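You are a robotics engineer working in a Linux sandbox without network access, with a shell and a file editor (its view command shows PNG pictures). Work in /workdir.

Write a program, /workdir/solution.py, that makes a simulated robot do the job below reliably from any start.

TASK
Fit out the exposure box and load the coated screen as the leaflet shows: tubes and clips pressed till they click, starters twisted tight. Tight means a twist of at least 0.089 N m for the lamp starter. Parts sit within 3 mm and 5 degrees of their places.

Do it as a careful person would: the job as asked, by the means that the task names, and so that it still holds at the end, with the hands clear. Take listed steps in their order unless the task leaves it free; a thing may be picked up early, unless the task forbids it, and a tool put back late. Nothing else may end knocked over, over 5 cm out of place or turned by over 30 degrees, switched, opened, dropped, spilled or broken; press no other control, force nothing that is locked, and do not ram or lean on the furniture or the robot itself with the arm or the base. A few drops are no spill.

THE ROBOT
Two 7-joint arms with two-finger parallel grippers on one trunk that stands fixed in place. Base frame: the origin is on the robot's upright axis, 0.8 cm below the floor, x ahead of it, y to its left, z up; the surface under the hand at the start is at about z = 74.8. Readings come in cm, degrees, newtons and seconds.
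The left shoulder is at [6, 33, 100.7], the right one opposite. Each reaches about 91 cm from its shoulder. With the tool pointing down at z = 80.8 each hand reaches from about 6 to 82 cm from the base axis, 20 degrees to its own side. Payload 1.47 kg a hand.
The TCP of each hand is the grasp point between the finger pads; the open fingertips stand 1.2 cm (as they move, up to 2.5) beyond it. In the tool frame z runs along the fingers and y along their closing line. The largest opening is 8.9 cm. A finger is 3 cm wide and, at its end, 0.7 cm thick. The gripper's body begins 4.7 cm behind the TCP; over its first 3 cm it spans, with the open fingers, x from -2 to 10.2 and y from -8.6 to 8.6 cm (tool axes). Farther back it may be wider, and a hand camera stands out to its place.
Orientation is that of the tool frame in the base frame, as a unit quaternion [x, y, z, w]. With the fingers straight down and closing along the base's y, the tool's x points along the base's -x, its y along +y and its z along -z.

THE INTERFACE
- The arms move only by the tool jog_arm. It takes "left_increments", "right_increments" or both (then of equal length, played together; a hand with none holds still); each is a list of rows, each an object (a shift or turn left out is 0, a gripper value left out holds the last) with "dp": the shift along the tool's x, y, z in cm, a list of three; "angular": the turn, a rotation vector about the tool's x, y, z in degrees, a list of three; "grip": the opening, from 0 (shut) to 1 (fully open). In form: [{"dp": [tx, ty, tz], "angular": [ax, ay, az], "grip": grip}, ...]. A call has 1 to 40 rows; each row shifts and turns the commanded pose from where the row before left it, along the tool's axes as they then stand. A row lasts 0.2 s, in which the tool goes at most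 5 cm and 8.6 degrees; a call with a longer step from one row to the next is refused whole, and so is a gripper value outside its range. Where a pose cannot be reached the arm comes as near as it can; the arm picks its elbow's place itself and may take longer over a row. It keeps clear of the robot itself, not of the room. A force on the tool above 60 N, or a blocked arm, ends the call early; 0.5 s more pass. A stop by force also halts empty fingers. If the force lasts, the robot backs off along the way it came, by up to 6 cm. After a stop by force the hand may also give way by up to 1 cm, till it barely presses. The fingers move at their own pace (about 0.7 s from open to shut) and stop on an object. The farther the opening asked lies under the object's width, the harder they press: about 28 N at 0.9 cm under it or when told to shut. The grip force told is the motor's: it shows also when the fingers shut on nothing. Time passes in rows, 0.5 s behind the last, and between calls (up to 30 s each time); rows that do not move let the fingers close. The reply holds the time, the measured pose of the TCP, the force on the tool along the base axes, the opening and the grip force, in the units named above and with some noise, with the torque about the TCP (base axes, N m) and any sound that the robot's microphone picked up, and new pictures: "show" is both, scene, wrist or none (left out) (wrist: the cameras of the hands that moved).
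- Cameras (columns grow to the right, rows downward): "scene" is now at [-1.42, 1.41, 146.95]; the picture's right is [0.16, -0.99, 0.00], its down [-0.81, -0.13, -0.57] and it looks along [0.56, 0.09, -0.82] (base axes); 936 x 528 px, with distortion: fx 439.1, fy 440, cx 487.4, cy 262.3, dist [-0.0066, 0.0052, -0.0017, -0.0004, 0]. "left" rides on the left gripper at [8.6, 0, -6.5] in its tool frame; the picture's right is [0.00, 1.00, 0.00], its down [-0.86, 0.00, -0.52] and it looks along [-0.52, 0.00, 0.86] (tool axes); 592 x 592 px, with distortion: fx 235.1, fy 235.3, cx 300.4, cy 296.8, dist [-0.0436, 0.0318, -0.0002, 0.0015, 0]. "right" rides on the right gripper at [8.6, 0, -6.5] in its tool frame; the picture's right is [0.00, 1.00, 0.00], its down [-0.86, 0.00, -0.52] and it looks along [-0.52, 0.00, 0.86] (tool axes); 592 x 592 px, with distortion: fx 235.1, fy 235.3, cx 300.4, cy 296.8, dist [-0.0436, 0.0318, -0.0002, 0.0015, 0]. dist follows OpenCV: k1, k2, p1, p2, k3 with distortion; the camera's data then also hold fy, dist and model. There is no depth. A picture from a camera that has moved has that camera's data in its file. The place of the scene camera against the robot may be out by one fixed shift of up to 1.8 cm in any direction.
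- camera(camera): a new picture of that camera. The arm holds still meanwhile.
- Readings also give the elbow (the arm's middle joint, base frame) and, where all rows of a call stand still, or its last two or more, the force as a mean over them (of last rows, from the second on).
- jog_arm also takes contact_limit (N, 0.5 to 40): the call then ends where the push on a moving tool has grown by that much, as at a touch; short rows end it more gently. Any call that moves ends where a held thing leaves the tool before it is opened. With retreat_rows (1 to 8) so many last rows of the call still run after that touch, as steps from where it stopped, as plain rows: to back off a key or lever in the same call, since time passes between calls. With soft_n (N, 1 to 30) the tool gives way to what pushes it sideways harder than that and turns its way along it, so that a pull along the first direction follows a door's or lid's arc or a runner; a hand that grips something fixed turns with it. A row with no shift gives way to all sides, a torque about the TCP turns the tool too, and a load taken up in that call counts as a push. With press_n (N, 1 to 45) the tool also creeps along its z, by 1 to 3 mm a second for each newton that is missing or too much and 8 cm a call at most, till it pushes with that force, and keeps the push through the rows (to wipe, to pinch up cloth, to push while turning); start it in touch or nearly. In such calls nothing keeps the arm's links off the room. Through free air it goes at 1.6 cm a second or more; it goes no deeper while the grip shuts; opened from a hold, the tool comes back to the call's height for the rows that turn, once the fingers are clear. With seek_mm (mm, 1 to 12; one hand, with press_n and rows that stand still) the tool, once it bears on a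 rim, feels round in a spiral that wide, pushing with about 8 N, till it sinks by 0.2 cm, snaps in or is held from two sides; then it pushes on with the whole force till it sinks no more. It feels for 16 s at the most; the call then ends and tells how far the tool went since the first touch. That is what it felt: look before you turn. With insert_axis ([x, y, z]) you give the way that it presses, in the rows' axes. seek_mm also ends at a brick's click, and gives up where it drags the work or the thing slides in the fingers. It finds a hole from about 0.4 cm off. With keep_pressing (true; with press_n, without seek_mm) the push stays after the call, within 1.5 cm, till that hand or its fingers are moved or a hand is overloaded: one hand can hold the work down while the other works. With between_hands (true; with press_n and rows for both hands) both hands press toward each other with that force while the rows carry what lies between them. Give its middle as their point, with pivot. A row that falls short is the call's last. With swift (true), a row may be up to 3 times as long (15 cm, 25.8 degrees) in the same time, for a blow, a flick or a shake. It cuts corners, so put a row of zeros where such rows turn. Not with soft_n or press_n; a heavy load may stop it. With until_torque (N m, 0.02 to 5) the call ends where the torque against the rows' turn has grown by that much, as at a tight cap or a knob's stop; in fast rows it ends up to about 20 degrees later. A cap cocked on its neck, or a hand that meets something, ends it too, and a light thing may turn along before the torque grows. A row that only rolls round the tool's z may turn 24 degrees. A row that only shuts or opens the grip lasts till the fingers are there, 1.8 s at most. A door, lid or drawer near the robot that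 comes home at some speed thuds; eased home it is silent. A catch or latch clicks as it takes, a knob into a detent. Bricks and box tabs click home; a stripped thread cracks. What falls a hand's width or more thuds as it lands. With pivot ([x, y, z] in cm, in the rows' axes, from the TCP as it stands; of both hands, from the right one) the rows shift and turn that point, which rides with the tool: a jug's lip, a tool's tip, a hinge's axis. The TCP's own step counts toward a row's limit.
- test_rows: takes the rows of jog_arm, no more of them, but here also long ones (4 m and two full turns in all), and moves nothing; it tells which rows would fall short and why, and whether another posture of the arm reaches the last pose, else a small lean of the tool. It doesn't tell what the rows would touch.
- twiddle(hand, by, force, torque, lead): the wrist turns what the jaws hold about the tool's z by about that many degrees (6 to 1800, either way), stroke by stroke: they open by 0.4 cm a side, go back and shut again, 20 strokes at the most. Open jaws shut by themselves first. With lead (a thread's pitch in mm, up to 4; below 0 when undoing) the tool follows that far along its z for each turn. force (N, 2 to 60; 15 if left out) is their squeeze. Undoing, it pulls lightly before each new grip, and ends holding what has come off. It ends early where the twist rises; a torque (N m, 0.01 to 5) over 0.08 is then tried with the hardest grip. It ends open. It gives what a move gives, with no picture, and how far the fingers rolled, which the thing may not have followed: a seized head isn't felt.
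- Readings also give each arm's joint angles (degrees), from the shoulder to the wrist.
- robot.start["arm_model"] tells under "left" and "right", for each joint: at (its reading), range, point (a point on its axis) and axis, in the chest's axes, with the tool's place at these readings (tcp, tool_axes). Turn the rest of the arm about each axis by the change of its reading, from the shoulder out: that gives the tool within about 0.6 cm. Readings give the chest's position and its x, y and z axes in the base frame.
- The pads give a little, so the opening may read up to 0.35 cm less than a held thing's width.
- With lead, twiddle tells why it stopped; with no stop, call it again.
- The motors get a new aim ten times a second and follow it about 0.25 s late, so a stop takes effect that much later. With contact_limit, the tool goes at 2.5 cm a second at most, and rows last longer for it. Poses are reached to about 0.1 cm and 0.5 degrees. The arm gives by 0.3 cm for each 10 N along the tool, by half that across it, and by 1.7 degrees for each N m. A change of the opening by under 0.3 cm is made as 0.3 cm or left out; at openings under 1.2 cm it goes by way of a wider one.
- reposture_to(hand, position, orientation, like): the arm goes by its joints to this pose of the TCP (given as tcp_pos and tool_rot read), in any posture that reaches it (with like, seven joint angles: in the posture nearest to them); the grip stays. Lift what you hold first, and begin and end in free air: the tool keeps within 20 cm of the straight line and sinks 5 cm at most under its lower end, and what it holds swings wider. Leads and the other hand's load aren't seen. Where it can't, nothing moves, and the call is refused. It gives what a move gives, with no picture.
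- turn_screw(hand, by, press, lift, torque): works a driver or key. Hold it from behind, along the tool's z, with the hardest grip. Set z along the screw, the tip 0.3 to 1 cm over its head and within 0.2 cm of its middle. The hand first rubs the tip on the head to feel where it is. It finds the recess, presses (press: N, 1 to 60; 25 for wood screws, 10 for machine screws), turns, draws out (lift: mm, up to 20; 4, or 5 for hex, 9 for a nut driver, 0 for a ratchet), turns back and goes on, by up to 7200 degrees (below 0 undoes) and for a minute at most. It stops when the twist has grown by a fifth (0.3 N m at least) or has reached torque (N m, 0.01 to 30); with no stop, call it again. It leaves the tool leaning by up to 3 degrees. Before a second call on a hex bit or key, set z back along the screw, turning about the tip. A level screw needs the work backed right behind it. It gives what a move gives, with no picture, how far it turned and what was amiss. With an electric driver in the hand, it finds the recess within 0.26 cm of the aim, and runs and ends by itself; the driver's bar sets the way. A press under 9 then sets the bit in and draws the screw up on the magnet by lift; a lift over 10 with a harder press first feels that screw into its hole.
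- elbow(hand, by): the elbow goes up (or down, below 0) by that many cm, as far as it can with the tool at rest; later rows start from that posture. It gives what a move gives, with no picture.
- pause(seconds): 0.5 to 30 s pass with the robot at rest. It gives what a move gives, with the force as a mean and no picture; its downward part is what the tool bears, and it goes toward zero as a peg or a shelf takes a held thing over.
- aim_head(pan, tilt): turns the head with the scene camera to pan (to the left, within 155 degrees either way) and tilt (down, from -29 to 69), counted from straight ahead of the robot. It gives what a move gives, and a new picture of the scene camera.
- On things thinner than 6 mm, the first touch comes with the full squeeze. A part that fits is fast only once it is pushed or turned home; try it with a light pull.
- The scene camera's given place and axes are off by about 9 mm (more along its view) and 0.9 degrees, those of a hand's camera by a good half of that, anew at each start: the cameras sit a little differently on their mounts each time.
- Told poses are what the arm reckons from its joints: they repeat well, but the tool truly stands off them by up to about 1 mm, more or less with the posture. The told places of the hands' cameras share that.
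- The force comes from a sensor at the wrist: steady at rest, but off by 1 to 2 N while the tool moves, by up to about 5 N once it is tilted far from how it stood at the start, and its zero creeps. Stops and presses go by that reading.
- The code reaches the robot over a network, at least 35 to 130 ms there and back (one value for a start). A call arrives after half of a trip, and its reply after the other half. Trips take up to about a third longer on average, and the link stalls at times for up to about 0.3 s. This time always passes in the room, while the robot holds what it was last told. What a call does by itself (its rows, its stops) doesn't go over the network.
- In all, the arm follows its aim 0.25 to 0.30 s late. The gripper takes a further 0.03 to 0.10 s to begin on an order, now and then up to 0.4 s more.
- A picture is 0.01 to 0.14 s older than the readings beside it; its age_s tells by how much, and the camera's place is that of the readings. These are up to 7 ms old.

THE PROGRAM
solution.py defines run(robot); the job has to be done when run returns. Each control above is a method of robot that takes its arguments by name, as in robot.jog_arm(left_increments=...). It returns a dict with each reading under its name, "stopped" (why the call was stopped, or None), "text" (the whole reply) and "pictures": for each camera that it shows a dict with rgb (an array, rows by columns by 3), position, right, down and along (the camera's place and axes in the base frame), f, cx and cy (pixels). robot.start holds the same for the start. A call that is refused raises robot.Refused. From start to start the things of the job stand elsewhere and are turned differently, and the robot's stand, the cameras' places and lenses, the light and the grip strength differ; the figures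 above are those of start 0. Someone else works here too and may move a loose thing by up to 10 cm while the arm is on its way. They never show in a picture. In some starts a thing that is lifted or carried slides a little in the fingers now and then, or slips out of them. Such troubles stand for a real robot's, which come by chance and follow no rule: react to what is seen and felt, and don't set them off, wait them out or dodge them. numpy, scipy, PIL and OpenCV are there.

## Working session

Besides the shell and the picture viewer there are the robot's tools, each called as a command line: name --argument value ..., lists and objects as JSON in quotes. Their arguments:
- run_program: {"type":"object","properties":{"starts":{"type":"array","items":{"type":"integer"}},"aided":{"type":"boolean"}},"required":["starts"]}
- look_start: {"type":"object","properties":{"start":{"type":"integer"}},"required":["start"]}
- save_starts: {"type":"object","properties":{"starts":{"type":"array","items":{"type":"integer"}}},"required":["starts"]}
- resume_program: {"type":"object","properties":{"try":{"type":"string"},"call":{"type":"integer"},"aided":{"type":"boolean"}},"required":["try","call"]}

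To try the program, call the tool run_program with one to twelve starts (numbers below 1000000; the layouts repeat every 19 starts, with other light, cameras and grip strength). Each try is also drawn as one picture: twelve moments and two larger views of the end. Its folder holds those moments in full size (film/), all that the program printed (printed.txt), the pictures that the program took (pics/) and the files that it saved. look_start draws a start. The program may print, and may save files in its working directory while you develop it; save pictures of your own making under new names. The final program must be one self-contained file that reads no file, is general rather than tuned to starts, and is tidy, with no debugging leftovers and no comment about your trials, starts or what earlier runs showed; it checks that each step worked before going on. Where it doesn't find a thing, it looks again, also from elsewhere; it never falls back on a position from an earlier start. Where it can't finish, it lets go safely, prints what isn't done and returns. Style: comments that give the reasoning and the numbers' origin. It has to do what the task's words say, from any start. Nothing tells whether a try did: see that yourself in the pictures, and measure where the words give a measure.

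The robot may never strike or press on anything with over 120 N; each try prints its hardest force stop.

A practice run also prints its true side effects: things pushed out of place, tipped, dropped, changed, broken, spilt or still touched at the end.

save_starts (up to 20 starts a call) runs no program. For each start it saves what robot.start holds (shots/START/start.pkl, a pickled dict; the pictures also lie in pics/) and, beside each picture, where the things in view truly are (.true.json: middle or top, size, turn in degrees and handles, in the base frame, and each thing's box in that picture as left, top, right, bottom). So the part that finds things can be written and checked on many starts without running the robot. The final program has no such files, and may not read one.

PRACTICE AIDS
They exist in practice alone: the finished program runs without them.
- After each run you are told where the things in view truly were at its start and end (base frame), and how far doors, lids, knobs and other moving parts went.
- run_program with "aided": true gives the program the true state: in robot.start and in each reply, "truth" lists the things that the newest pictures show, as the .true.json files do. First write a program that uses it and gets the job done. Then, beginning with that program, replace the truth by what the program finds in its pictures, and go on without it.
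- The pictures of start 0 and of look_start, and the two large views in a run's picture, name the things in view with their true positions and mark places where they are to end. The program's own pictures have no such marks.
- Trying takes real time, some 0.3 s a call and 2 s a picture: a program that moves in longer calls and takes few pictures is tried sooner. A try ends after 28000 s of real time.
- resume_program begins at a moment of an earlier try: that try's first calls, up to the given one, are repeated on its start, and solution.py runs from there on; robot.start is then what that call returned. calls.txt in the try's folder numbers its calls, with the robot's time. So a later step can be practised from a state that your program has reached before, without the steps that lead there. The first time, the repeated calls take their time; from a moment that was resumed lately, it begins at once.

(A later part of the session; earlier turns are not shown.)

```bash
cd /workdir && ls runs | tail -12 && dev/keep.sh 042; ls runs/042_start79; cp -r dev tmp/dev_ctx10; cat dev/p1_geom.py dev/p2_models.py
```

```text
041_start87
041_start88
041_start89
041_start90
042_start59
042_start61
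042_start71
042_start79
042_start81
042_start82
042_start87
042_start97
/dev/vda        252G   16G   67G  19% /
calls.txt
film
film.png
fits.pkl
log.txt
pics
printed.txt
solution.py
import collections
import contextlib
import copy
import functools
import itertools
import re

import cv2
import numpy as np
from scipy.spatial.transform import Rotation

UP = np.array([0.0, 0.0, 1.0])
LEVEL = 1 - UP  # times a vector: its level part


# ---------------------------------------------------------------- geometry

def vec(*values):
    return np.array(values, float)


def norm(v):
    return float(np.linalg.norm(v))


def unit(v):
    v = np.asarray(v, float)
    return v / np.maximum(np.linalg.norm(v, axis=-1, keepdims=True), 1e-12)


def wrap(degrees, period=360.0):
    return (degrees + period / 2) % period - period / 2


def heading(v):
    return float(np.degrees(np.arctan2(v[1], v[0])))


def turn(rotvec):
    """Rotation matrix of a rotation vector in degrees."""
    return cv2.Rodrigues(np.radians(np.asarray(rotvec, float)))[0]


def turn_of(R):
    return Rotation.from_matrix(R).as_rotvec(degrees=True)


def angle_between(a, b):
    return float(np.degrees(np.arccos(np.clip(np.dot(unit(a), unit(b)), -1, 1))))


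def swing(a, b):
    """The least turn that takes direction a to direction b."""
    return unit(np.cross(a, b)) * angle_between(a, b)


class Pose:
    """A rigid frame; pose @ pose chains frames, pose(points) maps points out of it."""

    def __init__(self, p=(0, 0, 0), R=None):
        self.p = np.array(p, float)
        self.R = np.eye(3) if R is None else np.array(R, float)

    def __matmul__(self, other):
        return Pose(self(other.p), self.R @ other.R)

    def __call__(self, points):
        return np.asarray(points, float) @ self.R.T + self.p

    def inv(self):
        return Pose(-self.R.T @ self.p, self.R.T)

    def local(self, points):
        return (np.asarray(points, float) - self.p) @ self.R

    def moved(self, shift):
        return Pose(self.p + shift, self.R)

    def nudged(self, step, pivot=None):
        """Shifted by step[:3] and turned by step[3:] about the pivot or its own origin, in outer axes."""
        pivot, R = self.p if pivot is None else pivot, turn(step[3:])
        return Pose(pivot + R @ (self.p - pivot) + step[:3], R @ self.R)

    def step_to(self, other):
        return np.r_[other.p - self.p, turn_of(other.R @ self.R.T)]

    @property
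    def yaw(self):
        return heading(self.R[:, 0])

    @property
    def axis(self):
        return self.R[:, 2]


def flat(p=(0, 0, 0), yaw=0.0):
    return Pose(p, turn([0, 0, yaw]))


def lying(p=(0, 0, 0)):
    """The frame of a round thing on its side: its z along x, its x down."""
    return Pose(p, turn([0, 90, 0]))


def aimed(p, yaw, lean=(0, 0)):
    """Tool pose, fingers down, with its camera facing `yaw`, leant about its level x and y axes.

    A positive lean about y brings the camera's side of the hand up."""
    return Pose(p, turn([0, 0, yaw]) @ turn([lean[0], lean[1], 0]) @ np.diag([-1.0, 1.0, -1.0]))


def yaw_and_lean(pose):
    """The inverse of aimed()."""
    lean = swing(-UP, pose.axis)
    yaw = heading(turn(-lean) @ -pose.R[:, 0])
    return yaw, (turn([0, 0, -yaw]) @ lean)[:2]


class Block:
    """A cuboid along the axes of its thing."""

    def __init__(self, paint, x, y, z):
        span = np.sort(np.array([x, y, z], float), axis=1)
        self.paint, self.middle, self.half = paint, span.mean(1), (span[:, 1] - span[:, 0]) / 2

    def hit(self, origin, rays):
        inverse = 1 / np.where(np.abs(rays) < 1e-9, 1e-9, rays)
        mid, reach = (self.middle - origin) * inverse, self.half * np.abs(inverse)
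        near, far = (mid - reach).max(1), (mid + reach).min(1)
        return np.where((near < far) & (near > 0), near, np.inf)

    def distance(self, points):
        q = np.abs(points - self.middle) - self.half
        return np.linalg.norm(np.maximum(q, 0), axis=-1) + np.minimum(q.max(-1), 0)

    def cloud(self):
        """Points all through it, the closer together the smaller it is."""
        steps = [np.linspace(-h, h, 2 * int(np.sqrt(h) + 0.6) + 1) for h in self.half]
        return np.array(list(itertools.product(*steps))) + self.middle

    def edges(self, eye, spacing):
        """Points and directions along the edges that have a face toward the eye."""
        points, tangents, side = [np.zeros((0, 3))], [np.zeros((0, 3))], eye - self.middle
        for a, b, c in ((0, 1, 2), (1, 2, 0), (2, 0, 1)):
            length = self.half[a] - 0.15  # corners are rounded, so stay off them
            if length < 0.1:
                continue
            n = min(int(2 * length / spacing) + 1, 40)
            for sb, sc in itertools.product((-1, 1), repeat=2):
                if sb * side[b] > self.half[b] or sc * side[c] > self.half[c]:
                    p = np.empty((n, 3))
                    p[:, a] = (2 * np.arange(n) + 1 - n) / n * length
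                    p[:, b], p[:, c] = sb * self.half[b], sc * self.half[c]
                    points.append(p + self.middle)
                    tangents.append(np.tile(np.eye(3)[a], (n, 1)))
        return np.vstack(points), np.vstack(tangents)


class Drum:
    """A cylinder along the z of its thing; with a bore, a ring."""

    def __init__(self, paint, radius, z, at=(0, 0), bore=0.0):
        self.paint, self.radius, self.bore = paint, radius, bore
        self.middle, self.half = vec(*at, (z[0] + z[1]) / 2), vec(radius, radius, abs(z[1] - z[0]) / 2)

    def hit(self, origin, rays):
        o = origin - self.middle
        a = np.maximum((rays[:, :2] ** 2).sum(1), 1e-12)
        mid = -(rays[:, :2] @ o[:2]) / a
        miss = o[:2] @ o[:2] - a * mid ** 2
        inverse = 1 / np.where(np.abs(rays[:, 2]) < 1e-9, 1e-9, rays[:, 2])
        chord = np.sqrt(np.maximum(self.radius ** 2 - miss, 0) / a)
        near = np.maximum(mid - chord, -o[2] * inverse - self.half[2] * np.abs(inverse))
        far = np.minimum(mid + chord, -o[2] * inverse + self.half[2] * np.abs(inverse))
        if self.bore:
            chord = np.sqrt(np.maximum(self.bore ** 2 - miss, 0) / a)
            near = np.where(np.abs(near - mid) < chord, mid + chord, near)
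        return np.where((near < far) & (near > 0), near, np.inf)

    def distance(self, points):
        p = points - self.middle
        radial = np.hypot(p[..., 0], p[..., 1])
        side = np.maximum(radial - self.radius, self.bore - radial) if self.bore else radial - self.radius
        cap = np.abs(p[..., 2]) - self.half[2]
        return np.hypot(np.maximum(side, 0), np.maximum(cap, 0)) + np.minimum(np.maximum(side, cap), 0)

    def cloud(self):
        ring = [vec(0, 0, 0)] + [flat(yaw=yaw)([self.radius, 0, 0]) for yaw in range(0, 360, 45)]
        heights = np.linspace(-self.half[2], self.half[2], 2 * int(np.sqrt(self.half[2]) + 0.7) + 1)
        return np.array([p + z * UP for p in ring for z in heights]) + self.middle

    def edges(self, eye, spacing):
        """Points and directions along the rims and the two lines where the side turns away."""
        n = int(np.clip(2 * np.pi * self.radius / spacing, 16, 48))
        angles = np.arange(n) * 2 * np.pi / n
        radial = np.c_[np.cos(angles), np.sin(angles), np.zeros(n)]
        points, tangents = [], []
        for radius, end in itertools.product({self.radius, self.bore} - {0.0}, (-1, 1)):
            points.append(radial * radius + end * self.half[2] * UP)
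            tangents.append(np.cross(UP, radial))
        side = (eye - self.middle)[:2]
        if norm(side) > self.radius:
            n = min(int(2 * self.half[2] / spacing) + 1, 40)
            heights = (2 * np.arange(n) + 1 - n) / n * self.half[2]
            for sign in (-1, 1):
                a = np.arctan2(side[1], side[0]) + sign * np.arccos(self.radius / norm(side))
                points.append(self.radius * vec(np.cos(a), np.sin(a), 0) + heights[:, None] * UP)
                tangents.append(np.tile(UP, (n, 1)))
        return np.vstack(points) + self.middle, np.vstack(tangents)


class Thing:
    """Solids that move together."""

    def __init__(self, solids, pose, kind=None):
        self.solids, self.pose, self.kind = solids, pose, kind
        self.ends_known = self.upside_down = False  # a starter's ends look alike; only its socket tells
        self.weight = self.tip = 0.0  # what the hand bears of it (N), and the degrees by which it is carried tipped up
        low = np.min([s.middle - s.half for s in solids], 0)
        high = np.max([s.middle + s.half for s in solids], 0)
        self.hull = Block(None, *zip(low, high))

    def cloud(self):
        return np.vstack([s.cloud() for s in self.solids])

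    def at(self, pose):
        twin = copy.copy(self)
        twin.pose = pose
        return twin

    def levelled(self, pose, rests=None):
        """The nearest pose in which it would rest on a level surface."""
        rest = min(rests or self.kind.rests, key=lambda r: abs(r.axis[2] - pose.axis[2]))
        axis = unit(pose.axis * LEVEL) * rest.axis[0] + UP * rest.axis[2]
        return pose.nudged(np.r_[0, 0, 0, swing(pose.axis, axis)], pose(self.solids[0].middle))

    def distance(self, points, beyond=3.0):
        """Signed distance of points; farther than `beyond`, that to the bounding block."""
        local = self.pose.local(points)
        result = self.hull.distance(local)
        near = result < beyond
        if near.any():
            local = local[near]
            result[near] = np.min([s.distance(local) for s in self.solids], 0)
        return result


def cast(things, origin, rays):
    """For each ray: the distance to the first solid, its paint and the index of its thing."""
    depth, paint, owner = np.full(len(rays), np.inf), np.zeros(len(rays), int), np.full(len(rays), -1)
    for k, thing in enumerate(things):
        o, d = thing.pose.local(origin), rays @ thing.pose.R
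        inside = thing.hull.distance(o) <= 0
        some = np.arange(len(rays)) if inside else np.flatnonzero(thing.hull.hit(o, d) < depth)
        if len(some):
            for solid in thing.solids:
                if solid.paint != CLEAR:
                    t = solid.hit(o, d[some])
                    first = t < depth[some]
                    depth[some[first]], paint[some[first]], owner[some[first]] = t[first], solid.paint, k
    return depth, paint, owner


# ---------------------------------------------------------------- the parts
# All sizes are in cm, as measured on the parts with the hands' cameras and fingers.

# Paints, the more telling ones last. HIDES only covers things and CLEAR is seen through.
# SHINY may look lighter or darker than what is behind it.
CLEAR, HIDES, UNKNOWN, PLAIN, WOOD, WHITE, SHINY, STEEL, BLACK, LILAC, BLUE, GREEN, YELLOW = range(-2, 11)
BOARD = 0.6  # the parts are laid out on boards this thick, or beside them on the bench
SIDES = (-1, 1)
END_FOR_END = Pose(R=turn([180, 0, 0]))
CAMERA = vec(8.6, 0, -6.5)  # a hand's camera in the tool frame


def both(half, middle=0.0):
    return middle - half, middle + half


def frame(paint, outer, inner, z):
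    """Four bars round an opening; outer and inner are half sizes."""
    return [bar for k in SIDES for bar in (Block(paint, both(outer[0]), (k * inner[1], k * outer[1]), z),
                                           Block(paint, (k * inner[0], k * outer[0]), both(inner[1]), z))]


def tip_length(width):
    """How far the fingertips stand beyond the TCP: they swing on links of 5.5 cm."""
    return float(np.sqrt(5.5 ** 2 - (width / 2 - 0.9) ** 2) - 3.0)


def gripper(width, pads=HIDES):
    """The gripper's parts in the tool frame."""
    tip = tip_length(width)
    solids = [Block(HIDES, both(2.2), both(5.2), (-16, -5.0))]
    for side in SIDES:
        for paint, half, y, z in ((pads, 1.5, (0.04, 0.78), (-3.8, -0.12)), (HIDES, 1.3, (0.7, 1.3), (-3.9, -0.8)),
                                  (HIDES, 1.55, (0.2, 1.6), (-5.0, -3.7)), (HIDES, 1.6, (0.2, 2.1), (-7.5, -3.9)),
                                  (HIDES, 0.8, (1.0, 4.15), (-9.5, -4.4))):
            solids.append(Block(paint, both(half), side * (width / 2 + vec(*y)), tip + vec(*z)))
    return solids


@functools.lru_cache(None)
def hand_cloud(width):
    """Points all over the hand: the gripper, its camera and stalk, its motor and the wrist."""
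    return Thing(gripper(width) + [
        Block(HIDES, (6.0, 10.6), both(2.3), (-9.0, -4.7)), Block(HIDES, (2.0, 10.6), both(1.0), (-17.0, -9.0)),
        Block(HIDES, (-5.5, 3.8), both(5.2), (-18.0, -8.0)), Drum(HIDES, 5.5, (-32.0, -18.0))], Pose()).cloud


@functools.lru_cache(None)
def jaw_cloud(width):
    """Points all through the gap between the pads, where nothing but the part itself may be pinched."""
    return Block(HIDES, both(1.6), both(2), tip_length(width) + vec(-2.5, -0.3)).cloud() * [1, width / 4 + 0.15, 1]


class Hold:
    """A way to hold a part: the tool's pose in the part's frame, and the width between the pads."""

    def __init__(self, tool, width, cost):
        self.tool, self.width, self.cost = tool, width, cost


def pinch(point, width, yaw=0.0, lean=0.0, cost=0.0, level=Pose()):
    """The hold whose fingers reach down to `point`, which is given in the frame `level`.

    Leaning fingers pinch nearer to their low corner, which covers more of the part."""
    R = aimed(point, yaw, (0, lean)).R
    off = -np.clip(lean / 25, -0.8, 0.8)
    tip = vec(*point) + UP * (1.5 - abs(off)) * np.sin(np.radians(abs(lean)))
    return Hold(level @ Pose(tip - R @ vec(off, 0, tip_length(width)), R), width, cost)


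class Kind:
    """A sort of thing.

    rests: its poses on a level surface. period: the turn about its z after which it looks the
    same (0 if it is round). cell: the grid it is searched on, about half its smallest plain
    feature. seats: where it belongs, in the frame of its base. lead: how far above its seat it
    first comes between its guides. sought: shapes for the search to look for instead of its outline."""

    def __init__(self, name, solids, period, cell, rests=(Pose(),), base=None, seats=(), lead=0.0, holds=(),
                 sought=()):
        self.name, self.solids, self.period, self.cell, self.rests = name, solids, period, cell, rests
        self.base, self.seats, self.lead, self.holds = base, seats, lead, holds
        self.sought = [[solid] for solid in sought] or [solids]
        self.size = self.at(Pose()).hull.half.max()  # half its length

    def at(self, pose):
        return Thing(self.solids, pose, self)

    def twins(self, pose, either_end=False):
        """The poses in which it looks just as in this one."""
        if not self.period and abs(pose.axis[2]) < 0.99:  # a round thing's x is counted from straight down
            pose = pose @ flat(yaw=heading(-UP @ pose.R))
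        ends = [pose, pose @ END_FOR_END] if either_end else [pose]
        return [end @ flat(yaw=yaw) for end in ends for yaw in range(0, 360, self.period or 15)]


# The box's frame: on the bench under its middle, x toward the end with the sockets.
LANES = (-6.2, 0.0, 6.2)
STUDS = [(j * 11.0, k * 13.1) for j in SIDES for k in SIDES]
BOX = Kind("exposure box", [
    Block(PLAIN, both(15.8), both(11.0), (0, 1.6)),
    *frame(BLUE, (17.5, 14.0), (17.0, 12.2), (0, 6.7)), *frame(BLUE, (17.0, 12.2), (15.8, 11.0), (1.6, 6.15)),
    *(Drum(WHITE, 0.33, (6.7, 7.8), stud) for stud in STUDS),
    *(Drum(BLACK, 1.44, (1.6, 2.6), (12.2, y)) for y in LANES),
    *(Block(HIDES, both(0.4, x), both(1.1, y), (1.6, top))
      for y in LANES for x, top in ((8.2, 4.2), (-14.2, 4.2), (5.0, 3.1), (-11.0, 3.1)))], 360, 1.0)

# An A3 sheet that leans back and faces the reader within 45 degrees; a thing to keep clear of.
LEAFLET = Kind("leaflet", [Block(WHITE, (0, 30.5), both(21.0), (-0.3, 0))], 90, 1.0,
               rests=[Pose([0, 0, 0.3], turn([0, -60, 0]))])

TUBE = Kind("lamp tube", [Drum(LILAC, 0.78, both(9.6)), Drum(PLAIN, 0.7, both(10.6))], 0, 0.5,
            rests=[lying([0, 0, 1.3])], base=BOX, seats=[lying([-3.0, y, 3.1]) for y in LANES], lead=1.9,
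            holds=[pinch((0, 0, low), 1.6, 0, lean, cost, lying().inv())
                   for low, cost in ((-0.9, 0), (-0.5, 1)) for lean in (0, 15, 30)])

# A starter's z points from its foot to its top. It goes into its socket held from above.
STARTER = Kind("lamp starter", [Drum(SHINY, 1.07, both(1.68)), Drum(SHINY, 0.95, both(1.8))], 0, 0.35,
               sought=[Drum(WHITE, 1.07, both(1.8))], rests=[flat([0, 0, 1.8]), lying([0, 0, 1.07])],
               base=BOX, seats=[flat([12.2, y, 3.9]) for y in LANES], lead=0.5,
               holds=[pinch((0, 0, 0.2), 2.1, 0, lean) for lean in (0, 12, 24, 33)])
# One that lies is taken across its foot half, which leaves the top half free for the other hand.
CROSSWISE = pinch((-1.5, 0, -0.8), 2.1, level=lying().inv())
# Where that hold has no room, it is first fetched out: by its sides or its ends, with the hand off to one side.
FETCHING = [pinch(flat(yaw=yaw)([k * off, 0, -0.85]), width, yaw, k * lean, off + yaw / 180, lying().inv())
            for width, yaw in ((2.1, 0), (3.6, 90)) for k in SIDES
            for off, lean in ((0.2, 0), (1.1, 0), (0.4, 15), (1.7, 15), (0.4, 30), (1.2, 30))]

PANE = Kind("acrylic pane", [
    Block(PLAIN, both(16.8), both(12.0), (0, 0.5)), Block(BLACK, both(9.77), both(1.9), (0.5, 0.52)),
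    *(Block(BLACK, both(2.45), both(0.6, k * 10.6), (0.5, 3.1)) for k in SIDES),
    *(Block(BLACK, j * vec(*x), k * vec(*y), (0.5, 0.85)) for j in SIDES for k in SIDES
      for x, y in (((15.15, 15.65), (6.0, 8.15)), ((13.5, 15.15), (7.65, 8.15))))], 180, 0.6,
    base=BOX, seats=[flat([0, 0, 6.2])], lead=0.8,
    holds=[pinch((0, 10.6, 0.65), 1.2, yaw, lean) for yaw in (0, 180) for lean in (0, 15, 30)])
HINGE = vec(0, -12.0, 1.3)  # a little above the edge far from the held tab, so that this draws back from the box's wall


def tipped(degrees, slide=0.0):
    """The pane tipped up like a lid. To save reach, its far edge may slide after the hand, in cm a degree."""
    return Pose().nudged(vec(0, slide * max(degrees - 10, 0), 0, degrees, 0, 0), HINGE)


def bar_holds(places, along, cost):
    """Holds on a bar of the screen: the first place is its middle, the others cost more."""
    return [pinch((x, y, 0.5), 2.5, along + back, lean, cost + norm(vec(x, y) - places[0]) ** 2 / 8)
            for x, y in places for back in (0, 180) for lean in (0, 15, 30, 42)]


LONG_BAR, SHORT_BAR = [(x, 6.25) for x in (0, 7, -7)], [(13.75, y) for y in (0, 2.4, -2.4)]
# A heavy screen prises the fingers open, unless they hold the middle of a long bar.
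SCREEN = Kind("coated screen", [Block(GREEN, both(12.5), both(5.0), (0, 0.1)),
                                *frame(WOOD, (15.0, 7.5), (12.5, 5.0), (0, 2.2))], 180, 0.8,
              base=PANE, seats=[flat([0, 0, 0.5])], lead=0.6,
              holds=bar_holds(LONG_BAR, 0, 0) + bar_holds(SHORT_BAR, 90, 8))
# Where that is out of reach, it is first dragged nearer by a short bar, while its other end stays down.
DRAGGING = bar_holds(SHORT_BAR, 90, 0)


def swung(degrees, raised=0.0):
    """The screen turned about its far end, and tipped up about it."""
    return Pose([-15, 0, 0], turn([0, 0, degrees]) @ turn([0, -raised, 0])) @ Pose([15, 0, 0])


PAD = Kind("pressure pad", [
    Block(BLACK, both(12.25), both(4.75), (0, 2.65)), Block(WOOD, both(12.25), both(4.75), (2.65, 3.0)),
    Block(WOOD, both(2.5), both(0.8), (3.0, 5.6)),
    *(Drum(BLACK, 2.72, (3.0, 3.3), (k * 8.0, 0), bore=2.33) for k in SIDES)], 180, 0.4,
    base=SCREEN, seats=[flat([0, 0, 0.17])], lead=2.1,
    holds=[pinch((0, 0, 3.5), width, yaw, lean, cost)
           for width, yaw, cost in ((1.6, 0, 0), (5.0, 90, 1)) for lean in (0, 15, 28, 40, 52)])

CLIP = Kind("pane clip", [Drum(YELLOW, 1.57, (0.04, 0.3)), Drum(YELLOW, 0.85, (0.3, 1.86))], 0, 0.4,
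            base=BOX, seats=[flat([*stud, 6.72]) for stud in STUDS], lead=1.1,
            holds=[pinch((0, 0, 0.5), 1.8, 0, lean) for lean in (0, 12, 24, 36, -12, -24)])

WEIGHT = Kind("steel weight", [Drum(STEEL, 2.2, (0, 3.7)), Drum(SHINY, 2.17, (3.7, 3.8)), Drum(STEEL, 0.6, (3.8, 5.0)),
                               Drum(SHINY, 1.2, (5.05, 6.0)), Drum(SHINY, 1.0, (6.0, 6.2))], 0, 0.45,
              # It is about as grey as the bench; what stands out is light tops over a dark side.
              sought=[Drum(STEEL, 2.5, (0, 1.0)), Drum(WHITE, 2.2, (3.7, 3.8)), Drum(WHITE, 1.15, (6.15, 6.25))],
              rests=[Pose(), lying([-3.1, 0, 2.2])], base=PAD, seats=[flat([k * 8.0, 0, 3.0]) for k in SIDES], lead=0.35,
              # By its knob. If it has fallen over, by its body: with a lean that turns the other way as
              # it is righted, or from above, to be laid down pointing a handier way first.
              holds=[*(pinch((0, 0, 4.25), 2.4, 0, lean) for lean in (0, 12, 24, 36, -12)),
                     *(pinch((0, 0, 0.8), 4.4, 0, k * lean, 1) for k in SIDES for lean in (30, 45, 58)),
                     *(pinch((2, 0, -1.2), 4.4, yaw, lean, 2, lying().inv()) for yaw in (0, 180) for lean in (0, 25))])

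ORDER = (TUBE, STARTER, PANE, CLIP, SCREEN, PAD, WEIGHT)  # the steps of the leaflet

# The two cradles and the piece of board under a tube that waits, in a level frame at the tube's middle.
RACK = [Block(CLEAR, both(9.0), both(3.0), (-1.9, -1.3)),
        *(Block(CLEAR, both(0.7, k * 7.3), both(1.4), (-1.3, 0.0)) for k in SIDES)]
# The robot's own trunk and shoulders, which a carried part must not sweep into.
TRUNK = [Drum(CLEAR, 16.0, (0, 150)), Block(CLEAR, (-5, 14), both(42), (84, 112))]
```

```bash
cd /workdir && cat dev/p3_vision.py
```

```text
# ---------------------------------------------------------------- seeing

MOUNT_SIGMA = vec(0.4, 0.4, 0.4, 0.6, 0.6, 0.6)  # how far a hand's camera may sit off, in cm and degrees


class View:
    """One picture, with the camera's place and how much each pixel looks like each paint."""

    def __init__(self, picture, mount=None, hand=None):
        axes = np.array([picture["right"], picture["down"], picture["along"]], float).T
        self.told = Pose(picture["position"], Rotation.from_matrix(axes).as_matrix())
        self.focal = vec(picture["f"], picture.get("fy", picture["f"]))
        self.centre = vec(picture["cx"], picture["cy"])
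        self.dist = np.array(picture.get("dist", np.zeros(5)), float)
        self.size = vec(*picture["rgb"].shape[1::-1])
        self.mount = mount or Mount()
        self.hand = hand or []  # the gripper's own parts, which hide what is behind them
        self.soft = cv2.GaussianBlur(picture["rgb"].astype(np.float32), (0, 0), 0.7)
        # Logarithms of colour ratios do not change with the light's strength. The bench is
        # grey, so its median takes out the colour cast. The 4 keeps noise in the dark small.
        r, g, b = np.moveaxis(np.log(self.soft + 4), 2, 0)
        light, red, blue = np.log(self.soft.mean(2) + 4), r - g, b - g
        grey = (light > 4.1) & (light < 5.4) & (np.abs(red) < 0.16) & (np.abs(blue + 0.1) < 0.18)
        for _ in range(2):
            if grey.sum() > 500:
                light, red, blue = (m - np.median(m[grey]) for m in (light, red, blue))
                grey &= (np.abs(red) < 0.06) & (np.abs(blue) < 0.08)
        self.tones = np.dstack([light, red, blue])

    def likeness(self, paint, pixels):
        """A measure that rises by about 1 from the usual surroundings into this paint."""
        light, red, blue = cv2.split(sample(self.tones, pixels))
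        if paint == YELLOW:
            return np.clip((-blue - 0.3) / 0.6, 0, 1.5)
        if paint == GREEN:
            return np.clip(-red / 0.7, -0.3, 1)
        if paint == BLUE:
            return np.clip((blue - red) / 0.5, 0, 1)
        if paint == LILAC:
            return np.clip((blue + 0.5 * red) / 0.3, -0.5, 1.2)
        if paint == BLACK:
            return -light / 0.8
        if paint == STEEL:
            return (np.minimum(blue - red, 0.1) - 0.6 * light) / 0.5
        if paint == WHITE:
            return (1.5 * np.minimum(blue - red, 0.0) + light) / 0.5
        return np.clip((red - blue) / 0.4, 0, 2)

    @property
    def pose(self):
        return self.told @ self.mount.error

    def project(self, points, pose=None):
        q = (pose or self.pose).local(points)
        depth = np.maximum(q[..., 2], 0.1)
        x, y = np.clip(q[..., 0] / depth, -2, 2), np.clip(q[..., 1] / depth, -2, 2)
        k1, k2, p1, p2, k3 = self.dist
        r2 = x * x + y * y
        k = 1 + r2 * (k1 + r2 * (k2 + r2 * k3))
        return np.stack([x * k + 2 * p1 * x * y + p2 * (r2 + 2 * x * x),
                         y * k + 2 * p2 * x * y + p1 * (r2 + 2 * y * y)], -1) * self.focal + self.centre

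    def rays(self, pixels):
        spot = ((np.asarray(pixels, float) - self.centre) / self.focal).reshape(-1, 1, 2)
        spot = cv2.undistortPointsIter(spot, np.eye(3), self.dist, None, None, (3, 20, 1e-7)).reshape(-1, 2)
        return unit(np.c_[spot, np.ones(len(spot))]) @ self.pose.R.T

    def depths(self, things):
        """How far every eighth pixel sees before one of the things, or the hand, is in the way."""
        grid = np.mgrid[4:self.size[0]:8, 4:self.size[1]:8].T
        depth = cast([*self.hand, *things], self.pose.p, self.rays(grid))[0].reshape(grid.shape[:2])
        return cv2.erode(np.minimum(depth, 1e3).astype(np.float32), np.ones((2, 2)))

    def shows(self, pixels, border=4):
        return ((pixels > border) & (pixels < self.size - 1 - border)).all(-1)

    def sees(self, point, things):
        """Whether a point is well inside the picture, with none of the things in front of it."""
        way = point - self.pose.p
        hidden = cast([*self.hand, *things], self.pose.p, unit(way)[None])[0][0] < norm(way)
        return self.shows(self.project(point), 15) and not hidden


class Mount:
    """How a camera truly sits against its told place, in the camera's own axes."""

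    def __init__(self):
        self.error = Pose()


def sample(image, pixels):
    """Values of an image at an (n, m, 2) array of pixel places."""
    return cv2.remap(image, pixels.astype(np.float32), None, cv2.INTER_LINEAR, borderMode=cv2.BORDER_REPLICATE)


def borders(thing, eye, grain, scene):
    """Points on the thing's edges where the paint changes, for an eye that resolves `grain` radians.

    Returns the points, their tangents, the way out of the more telling paint, and that paint."""
    spacing = 4 * grain * norm(thing.pose.p - eye)
    local, tangent = (np.vstack(a) for a in zip(*(
        s.edges(thing.pose.local(eye), spacing) for s in thing.solids if s.paint > PLAIN)))
    points, tangent = thing.pose(local), tangent @ thing.pose.R.T
    rays = unit(points - eye)
    across = unit(np.cross(rays, tangent))
    far, paint, _ = cast(scene, eye, np.vstack([rays, rays - 1.3 * grain * across, rays + 1.3 * grain * across]))
    if thing.kind is WEIGHT and thing.pose.axis[2] < 0.9:  # its tops shine only while they mirror the ceiling
        paint[paint == SHINY] = STEEL
    _, one, other = paint.reshape(3, -1)
    keep = (far[:len(rays)] > np.linalg.norm(points - eye, axis=1) - 0.06) & (one != other)
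    keep &= (np.minimum(one, other) >= UNKNOWN) & (np.maximum(one, other) > PLAIN)
    return [a[keep] for a in (points, tangent, across * np.sign(one - other)[:, None], np.maximum(one, other))]


def outline(thing, view, others):
    """The borders in a view: points in the thing's frame, their outward normals in the picture, paints."""
    points, tangent, out, paint = borders(thing, view.pose.p, 1 / view.focal[0], {thing, *others, *view.hand})
    here = view.project(points)
    along = unit(view.project(points + 0.02 * tangent) - here)
    normal = np.c_[-along[:, 1], along[:, 0]]
    normal *= np.sign((normal * (view.project(points + 0.02 * out) - here)).sum(1))[:, None]
    shown = view.shows(here)
    return thing.pose.local(points[shown]), normal[shown], paint[shown]


def find_edges(view, pixels, normal, paint, reach):
    """Along each normal: how far off the edge lies (pixels), and how clear it is (0 to 1).

    The paint's likeness picks the edge. The step in plain colour then fixes it to a fraction
    of a pixel, since ratios lean toward the darker side."""
    steps = np.arange(-reach - 3, reach + 3.01, 0.5)
    line = pixels[:, None] + steps[:, None] * normal[:, None]
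    along = np.c_[-normal[:, 1], normal[:, 0]][:, None]
    fall = np.zeros((len(pixels), len(steps) - 12))
    for p in np.unique(paint):
        for look in (WHITE, STEEL) if p == SHINY else (p,):
            profile = sum(view.likeness(look, (line + k * along)[paint == p]) for k in (-1, 0, 1)) / 3
            fall[paint == p] = np.maximum(fall[paint == p], profile[:, 3:-9] - profile[:, 9:-3])
    best = np.argmax(np.minimum(fall, 0.8 + 0.1 * fall) * np.exp(-0.5 * (steps[6:-6] / reach) ** 2), 1)
    rows = np.arange(len(best))
    clear = np.clip((fall[rows, best] - 0.08) / 0.25, 0, 1)
    colour = sum(sample(view.soft, line + k * along) for k in (-0.8, 0, 0.8))
    near = colour[rows[:, None], best[:, None] + np.arange(13)]
    step = unit(near[:, 10] - near[:, 2])
    slope = ((near[:, 2:] - near[:, :-2]) * step[:, None]).sum(2)
    top = 2 + np.argmax(slope[:, 2:-2], 1)
    a, b, c = (slope[rows, top + k] for k in (-2, 0, 2))
    fine = np.clip((a - c) / np.minimum(2 * (a - 2 * b + c), -1e-6), -0.5, 0.5)
    return steps[best + 1 + top] + fine, clear


def fit(thing, views, others, sigma, reaches=(6, 3, 2, 2), about=None, riders=(), mount=None):
    """Move the thing, and its riders with it, till the outline lies on the pictures' edges.

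    sigma tells how far it may be off: shifts (cm) and turns (degrees), in the frame `about` if one is
    given. With `mount`, that camera's error is solved for as well, from the thing and the finger pads.
    Returns the thing's new pose and the share of its outline that was found there."""
    about = about or Pose(thing.pose.p)
    basis = np.kron(np.eye(2), about.R) * np.asarray(sigma, float)
    others = [t for t in others if t is not thing and t not in riders]
    first_error = mount.error if mount else None
    x = np.zeros(12 if mount else 6)
    pose, share = thing.pose, 0.0

    def poses(x):
        return thing.pose.nudged(basis @ x[:6], about.p), first_error.nudged(MOUNT_SIGMA * x[6:]) if mount else None

    def misses(x):
        moved, error = poses(x)
        return np.concatenate([((v.project(points if fixed else moved(points), v.told @ error if v.mount is mount else None)
                                 - edge) * normal).sum(1) for v, fixed, points, normal, edge, _ in found])

    for reach in reaches:
        group = [t.at(pose @ thing.pose.inv() @ t.pose) for t in (thing, *riders)]
        found, worth = [], []
        for view in views:
            for seen in group + (view.hand if view.mount is mount else []):
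                fixed = seen not in group
                local, normal, paint = outline(seen, view, [] if fixed else others + group)
                if len(local):
                    points = seen.pose(local)
                    pixels = view.project(points)
                    off, clear = find_edges(view, pixels, normal, paint, reach)
                    found.append((view, fixed, points if fixed else pose.local(points), normal,
                                  pixels + off[:, None] * normal, clear))
                    # Points of one outline share their errors, so each counts less the more there are.
                    worth.append(clear * (4 / len(views) if fixed else 2) / np.sqrt(len(clear)))
        if sum(len(f[2]) for f in found) < 8:
            return pose, 0.0
        clear = np.concatenate([f[5] for f in found])
        miss = misses(x)
        slopes = np.array([misses(x + 1e-3 * e) - miss for e in np.eye(len(x))]).T / 1e-3
        step = np.zeros(len(x))
        for scale in (0.7, 0.5, 0.35, 0.25, 0.25):  # false edges lose their weight bit by bit
            weight = np.concatenate(worth) / (1 + ((miss + slopes @ step) / (scale * reach)) ** 2) ** 2
            step = -np.linalg.solve(slopes.T @ (slopes * weight[:, None]) + np.eye(len(x)),
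                                    slopes.T @ (weight * miss) + x)
        x += step
        share = float(np.mean(clear * (np.abs(miss + slopes @ step) < 1.0)))
        pose, error = poses(x)
        if mount:
            mount.error = error
    return pose, share


def fit_in_hand(part, tool, view, others, suspect):
    """The pose of a held part, from the camera of the hand that holds it.

    Mostly it sits as it was taken, which is known better than one picture can tell. But held off
    its middle it sags, by up to 6 degrees in a weak grip, and it can slide or turn between the pads.
    Edges behind it can feign that, so it is looked into only where there is cause to suspect it."""
    pinched = tool @ Pose([0, 0, 1.5])
    sag = np.cross(UP, part.pose.p - pinched.p) / 10  # a unit vector at a lever of 10 cm
    slack = np.r_[0, 0, 0, np.abs(sag @ tool.R)]
    pose, share = fit(part, [view], others, slack + (0.08, 0.04, 0.05, 0.5, 1.0, 0.3), (8, 4, 3, 2), pinched)
    local, normal, _ = outline(part.at(pose), view, others)
    best, lead = pose if share > SURE else part.pose, 0.03
    steps = [np.r_[0, 0, 0, degrees * sag] for degrees in (-4, -2, 2, 4, 6, 8) if norm(sag) > 0.3 and share < 0.75]
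    # A small part would look the same anywhere on the line of sight, and has no leverage to turn far.
    slide, turns = (0.6, (4, 8, 13, 18, 24, 30)) if part.kind.size > 5 else (0.1, (4, 8))
    if suspect or (share < SURE / 2 and part.kind is not WEIGHT):  # dark steel never shows well in the hand's shade
        steps += [np.r_[k * slide * tool.R[:, 0] - down * UP, 0, 0, 0] for k in (-1, 0, 1) for down in (0, 0.6)]
        steps += [np.r_[0, 0, 0, k * degrees * tool.R[:, 1]] for degrees in turns for k in SIDES]
    for step in steps if len(local) else ():
        other, better = fit(part.at(pose.nudged(step, pinched.p)), [view], others,
                            slack + (slide / 2, 0.04, 0.2, 0.5, 2.0, 0.3), (8, 4, 3, 2), pinched)
        # Of the points that tell the two poses apart, a third more must speak for the new one.
        apart = np.abs(((view.project(other(local)) - view.project(pose(local))) * normal).sum(1)) > 1.5
        gain = better - share - apart.mean() / 3
        if gain > lead and apart.sum() > 4 and better > LIKELY:
            best, lead = other, gain
    return best


def level_maps(views, depths, paints, grid, z):
    """For each paint, a map of the level plane at height z: its mean likeness over the views.

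    Also tells how many views see each place."""
    points = np.dstack([grid, np.full(grid.shape[:2], z)])
    total, count = {paint: 0.0 for paint in paints}, 0.0
    for view, depth in zip(views, depths):
        pixels = view.project(points)
        limit = cv2.remap(depth, (pixels / 8 - 0.5).astype(np.float32), None, cv2.INTER_NEAREST)
        seen = view.shows(pixels) & (np.linalg.norm(points - view.pose.p, axis=2) < limit)
        count = count + seen
        for paint in paints:
            total[paint] = total[paint] + seen * view.likeness(paint, pixels)
    return {paint: (total[paint] / np.where(count, count, np.nan)).astype(np.float32) for paint in paints}, count


def suggest(kind, rest, views, known, ground, area, number):
    """The poses in an area at which such a thing stands out most, resting so on a ground at that height.

    Pairs of probes straddle its outline as seen from above, each at the height of its own edge.
    They are slid over the level maps at every yaw."""
    cell, depths = kind.cell, [view.depths(known) for view in views]
    grid = np.stack(np.meshgrid(*(np.arange(*span, cell) for span in area), indexing="ij"), -1)
    nx, ny = grid.shape[:2]
    toppled = kind is WEIGHT and rest.axis[2] < 0.9
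    shapes = [Thing(solids, rest) for solids in ([kind.solids[:3:2]] if toppled else kind.sought)]
    points, _, out, paint = map(np.concatenate, zip(*(borders(s, 400 * UP, cell / 1600, [s]) for s in shapes)))
    some = np.concatenate([np.random.default_rng(0).choice(np.flatnonzero(paint == p), min(n, 40), replace=False)
                           for p, n in zip(*np.unique(paint, return_counts=True))])
    points, out, paint = points[some], out[some], paint[some]
    level = np.round(points[:, 2] / cell).astype(int)
    radius = np.hypot(points[:, 0], points[:, 1]).max()
    rim = int(radius / cell) + 4
    maps = {}
    for k in set(level):
        means, count = level_maps(views, depths, set(paint[level == k]), grid, ground + k * cell)
        maps.update({(p, k): np.pad(mean, rim, constant_values=np.nan) for p, mean in means.items()})
    period = kind.period or (0 if rest.axis[2] > 0.9 else 360 if toppled else 180)
    best, best_yaw = np.zeros((2, nx, ny), np.float32)
    for yaw in np.arange(-period / 2, period / 2 + 0.1, np.degrees(cell / radius)):
        score = np.zeros((nx, ny), np.float32)
        inner, outer = (np.round(flat(yaw=yaw)(points + gap * cell * out)[:, :2] / cell).astype(int) + rim
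                        for gap in (-0.7, 1.2))
        for p, k, (a, b), (c, d) in zip(paint, level, inner, outer):
            rise = maps[p, k][a:a + nx, b:b + ny] - maps[p, k][c:c + nx, d:d + ny]
            score += np.fmax(rise / (np.abs(rise) + 0.25), -0.2)  # no pair may outvote the rest
        best_yaw[score > best] = yaw
        best = np.maximum(best, score)
    best *= count / (count + 2)  # what few views see is more often chance
    found = []
    while len(found) < number and best.max() > 0:
        a, b = np.unravel_index(np.argmax(best), best.shape)
        found.append(flat([*grid[a, b], ground], best_yaw[a, b]) @ rest)
        best[max(a - 3, 0):a + 4, max(b - 3, 0):b + 4] = 0
    return found
```

```bash
cd /workdir && cat dev/p4_arm.py
```

```text
# ---------------------------------------------------------------- the arms

FULL_OPENING = 8.9
STILL = {"dp": [0, 0, 0]}
STIFFNESS = vec(90, 90, 40)  # N per cm: the arm's 67 across and 33 along, and some more to keep it calm
ROW_SHIFT, ROW_TURN = 4.0, 8.0  # a little under a row's limits of 5 cm and 8.6 degrees


class Trouble(Exception):
    """A step did not work out; `place` tells where to look, if not where work was last done."""

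    def __init__(self, what, place=None):
        super().__init__(what)
        self.place = place


class Arm:
    """One arm: its kinematics, its latest readings and its moves."""

    def __init__(self, robot, side):
        self.robot, self.side = robot, side
        model, start = robot.start["arm_model"][side], robot.start
        chest = Pose(start["chest position"], np.array(start["chest axes"], float).T)
        self.points, self.axes = chest(model["point"]), unit(model["axis"]) @ chest.R.T
        self.zero, self.limits = vec(*model["at"]), np.array(model["range"], float)
        self.tool = chest @ Pose(model["tcp"], np.array(model["tool_axes"], float).T)
        self.shoulder = self.points[0]
        self.sign = 1 if side == "left" else -1  # the arms mirror each other
        self.mount = Mount()
        self.part = self.hold = self.grasp = None  # what it holds, how, and that part's pose in the tool frame
        self.unloaded = np.zeros((2, 3))
        self.clicked = False
        self.read(start)

    def read(self, reply):
        side = self.side
        self.pose = Pose(reply[side + "_tcp_pos"], Rotation.from_quat(reply[side + "_tool_rot"]).as_matrix())
        self.wrench = np.array([reply[side + "_force"], reply[side + "_moment"]], float)
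        self.push, self.moment = self.wrench - self.unloaded @ self.pose.R.T
        self.width, self.joints = reply[side + "_grip_width"], vec(*reply[side + "_joint angles"])
        self.clicked |= bool(re.search("heard.*(snap|click)", reply["text"]))
        if self.part:
            self.part.pose = self.pose @ self.grasp
        return reply

    # -- kinematics, for many postures at once

    def chain(self, joints):
        """The joints' points and axes and the tool's place and axes."""
        n = len(joints)
        R, shift = np.tile(np.eye(3), (n, 1, 1)), np.zeros((n, 3))
        points, axes = np.empty((n, 7, 3)), np.empty((n, 7, 3))
        for j, angle in enumerate(np.radians(joints - self.zero).T):
            points[:, j], axes[:, j] = R @ self.points[j] + shift, R @ self.axes[j]
            K = np.cross(np.eye(3), self.axes[j])
            R = R @ (np.eye(3) + np.sin(angle)[:, None, None] * K + (1 - np.cos(angle))[:, None, None] * (K @ K))
            shift = points[:, j] - R @ self.points[j]
        return points, axes, R @ self.tool.p + shift, R @ self.tool.R

    def bearings(self, poses):
        """The camera's yaw counted from the arm's outward direction, 0 to 360 degrees.

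        The last joint is at its stop near 0 and 360, so no move may cross there."""
        out, R = np.array([p.p - self.shoulder for p in poses]), np.array([p.R for p in poses])
        yaw = np.arctan2(-R[:, 1, 0] - R[:, 0, 1], R[:, 1, 1] - R[:, 0, 0])
        return np.degrees(yaw - np.arctan2(out[:, 1], out[:, 0])) % 360

    def polar(self, radius, azimuth, z, bearing=180.0, *lean):
        """A tool pose told from the shoulder."""
        p = flat(self.shoulder, azimuth)([radius, 0, 0])
        return aimed([p[0], p[1], z], azimuth + bearing, lean or (0, 0))

    def solve(self, poses):
        """Elbow-up joint angles for each pose, and how many degrees each has to spare."""
        goal, wanted = np.array([p.p for p in poses]), np.array([p.R for p in poses])
        joints = np.tile(vec(0, 15, 0, 95, 0, 75, 0), (len(poses), 1))
        out, bearing = goal - 20 * wanted[:, :, 2] - self.shoulder, self.bearings(poses)
        joints[:, 0] = -self.sign * np.degrees(np.arctan2(out[:, 1], out[:, 0]))
        joints[:, 6] = self.sign * (bearing - 180)
        free = [0, 1, 3, 4, 5, 6]  # the third joint stays at 0, which keeps the elbow up
        for _ in range(14):
            points, axes, p, R = self.chain(joints)
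            spin = 0.5 * np.cross(R, wanted, axis=1).sum(2)
            miss = np.c_[goal - p, 30 * spin]  # a radian counts as 30 cm
            J = np.concatenate([np.cross(axes, p[:, None] - points), 30 * axes], 2)[:, free]
            step = np.degrees(np.linalg.solve(J @ J.transpose(0, 2, 1) + 0.5 * np.eye(6), J @ miss[..., None])[..., 0])
            joints[:, free] += step / np.maximum(np.abs(step).max(1, keepdims=True) / 25, 1)
        spare = np.minimum(joints - self.limits[:, 0], self.limits[:, 1] - joints).min(1) - 12
        # The elbow is straight at 23 degrees and the wrist at 0; both are kept well bent.
        spare = np.min([spare, joints[:, 3] - 42, joints[:, 5] - 18, 158 - np.abs(bearing - 180)], 0)
        return joints, np.where(np.linalg.norm(miss, axis=1) < 0.2, spare, -90.0)

    # -- moves

    def rows(self, poses, shift=ROW_SHIFT, turning=ROW_TURN):
        """Rows that lead from where the tool is through the poses."""
        rows, last = [], self.pose
        for pose in poses:
            way, spin = pose.p - last.p, turn_of(last.R.T @ pose.R)
            n = int(max(norm(way) / shift, norm(spin) / turning)) + 1
            for k in range(n):
                axes = last.R @ turn(spin * k / n)
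                rows.append({"dp": (way @ axes / n).tolist(), "angular": (spin / n).tolist()})
            last = pose
        return rows

    def jog(self, rows, **options):
        for k in range(0, len(rows), 40):
            reply = self.read(self.robot.jog_arm(**{self.side + "_increments": rows[k:k + 40]}, **options))
            if self.part and self.width < self.hold.width - 0.7:
                part = self.let_go()
                raise Trouble(f"the {part.kind.name} slipped out of the fingers", part.pose.p)
            if reply["stopped"]:
                break
        return reply

    def go(self, *poses, shift=ROW_SHIFT, turning=ROW_TURN, opening=None, **options):
        rows = self.rows(poses, shift, turning)
        if opening is not None:
            rows[len(rows) // 2]["grip"] = min(opening / FULL_OPENING, 1.0)
        return self.jog(rows, **options)

    def grip(self, opening):
        return self.jog([{"grip": float(np.clip(opening / FULL_OPENING, 0, 1))}])

    def lever(self):
        """How far from its middle the part is held."""
        return norm(self.hold.tool([0, 0, 1.5]) - self.part.hull.middle)

    def let_go(self):
        """Forget the held part, and return it."""
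        part, self.part = self.part, None
        return part

    def reposture(self, pose):
        """Go there by the joints, ending with the elbow up."""
        self.read(self.robot.reposture_to(hand=self.side, position=pose.p.tolist(),
                                          orientation=Rotation.from_matrix(pose.R).as_quat().tolist(),
                                          like=self.solve([pose])[0][0].tolist()))

    def raise_elbow(self):
        """Left to itself the elbow wanders down to the side over many moves, till the arm locks."""
        now, best = self.chain(np.vstack([self.joints, self.solve([self.pose])[0]]))[0][:, 3, 2]
        if now < best - 1.2:
            self.read(self.robot.elbow(hand=self.side, by=20))

    def route(self, start, goal, tuck):
        """Poses that swing round the shoulder from start to goal.

        The turning is done no farther out than `tuck`, and never across the wrist's stop. A hand that
        leant out to reach far leans less as it comes in, or its wrist would lock straight."""
        marks = [vec(norm((p.p - self.shoulder)[:2]), heading(p.p - self.shoulder), p.p[2], bearing, *yaw_and_lean(p)[1])
                 for p, bearing in zip((start, goal), self.bearings([start, goal]))]
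        marks[1:1] = [mark * min(tuck / mark[0], 1) ** vec(1, 0, 0, 0, 2, 2) for mark in marks]
        poses = [self.polar(*marks[0])]
        for one, other in zip(marks, marks[1:]):
            change = other - one
            way = norm([change[0], max(one[0], other[0]) * np.radians(change[1]), change[2]])
            n = int(np.ceil(1.1 * max(way / ROW_SHIFT, norm([change[1] + change[3], *change[4:]]) / ROW_TURN)))
            poses += [self.polar(*(one + change * (k + 1) / n)) for k in range(n)]
        return poses

    def row(self, step):
        """The row for a small shift and turn in base axes."""
        return {"dp": (step[:3] @ self.pose.R).tolist(), "angular": (step[3:] @ self.pose.R).tolist()}

    def nudge(self, shift, spin=(0, 0, 0)):
        """One small step, and two still rows for a steady force reading."""
        return self.jog([self.row(np.r_[shift, spin]), STILL, STILL])

    def settle(self, pose):
        """Take out what the joints' play has left of a move to this pose."""
        for _ in range(3):
            miss = self.pose.step_to(pose)
            if norm(miss[:3]) < 0.04 and norm(miss[3:]) < 0.25:
                break
            self.go(pose, shift=0.5, turning=2.0)

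    def tare(self):
        """Count forces from now. The sensor's errors turn with the tool, so they are kept in its axes."""
        self.jog([STILL] * 3)
        self.unloaded = self.wrench @ self.pose.R
        self.push, self.moment = np.zeros((2, 3))

    def give(self):
        """The step by which the arm gives for each newton of upward push, as measured from 32 to 75 cm out.

        It gives along the tool, and the whole arm turns up about the shoulder."""
        out = (self.pose.p - self.shoulder) * LEVEL
        return np.r_[out / 2000 + (0.045 + out @ out / 83000) * UP, np.cross(out, UP) / 700]

    def bear(self, more, sinking=0.0, spin=(0, 0, 0)):
        """One step in touch that adds so many newtons straight down, and gives way to any force from the side."""
        step = -more * self.give()
        self.nudge(step[:3] + self.push * LEVEL / STIFFNESS - sinking * UP, step[3:] + spin)

    def press(self, goal, force):
        """Sink toward a pose, and up to 1 cm past it, till the push is `force` or something clicks.

        In free air each step is steered back onto the line. Returns how far above the goal it ended."""
        sank = 0.0
        for _ in range(40):
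            miss = self.pose.step_to(goal)
            if self.push[2] > force or self.clicked or miss[2] > 1.0:
                break
            if norm(self.push) < 1.2:
                self.nudge([*miss[:2], -0.2], miss[3:])
            else:
                self.bear(min(2.5, force + 1 - self.push[2]), sank, miss[3:] / 2)
                sank = np.clip(self.pose.step_to(goal)[2] - miss[2], 0, 0.1)
        return self.pose.p[2] - goal.p[2]

    def shove(self, force):
        """Push that hard for a moment. Far out the arm gives so much for it that it cannot be kept up past a call."""
        step = (self.push[2] - force) * self.give() / 6
        self.jog([self.row(step)] * 6 + [STILL] * 3 + [self.row(-step)] * 6 + [STILL] * 2)

    def relax(self):
        """Take the push off, or the hand would jump when the fingers open."""
        for _ in range(5):
            if self.push[2] < 4 and norm(self.push[:2]) < 2:
                break
            self.bear(0.7 * (2 - self.push[2]))

    def look(self):
        """A picture at rest; the still row makes it come with the pose that belongs to it."""
        picture = self.jog([STILL], show="wrist")["pictures"][self.side]
        pads = BLACK if self.width > 8 else HIDES  # wide open they show sharply; beside a part they shade it
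        return View(picture, self.mount, [Thing(gripper(self.width, pads), self.pose)])
```

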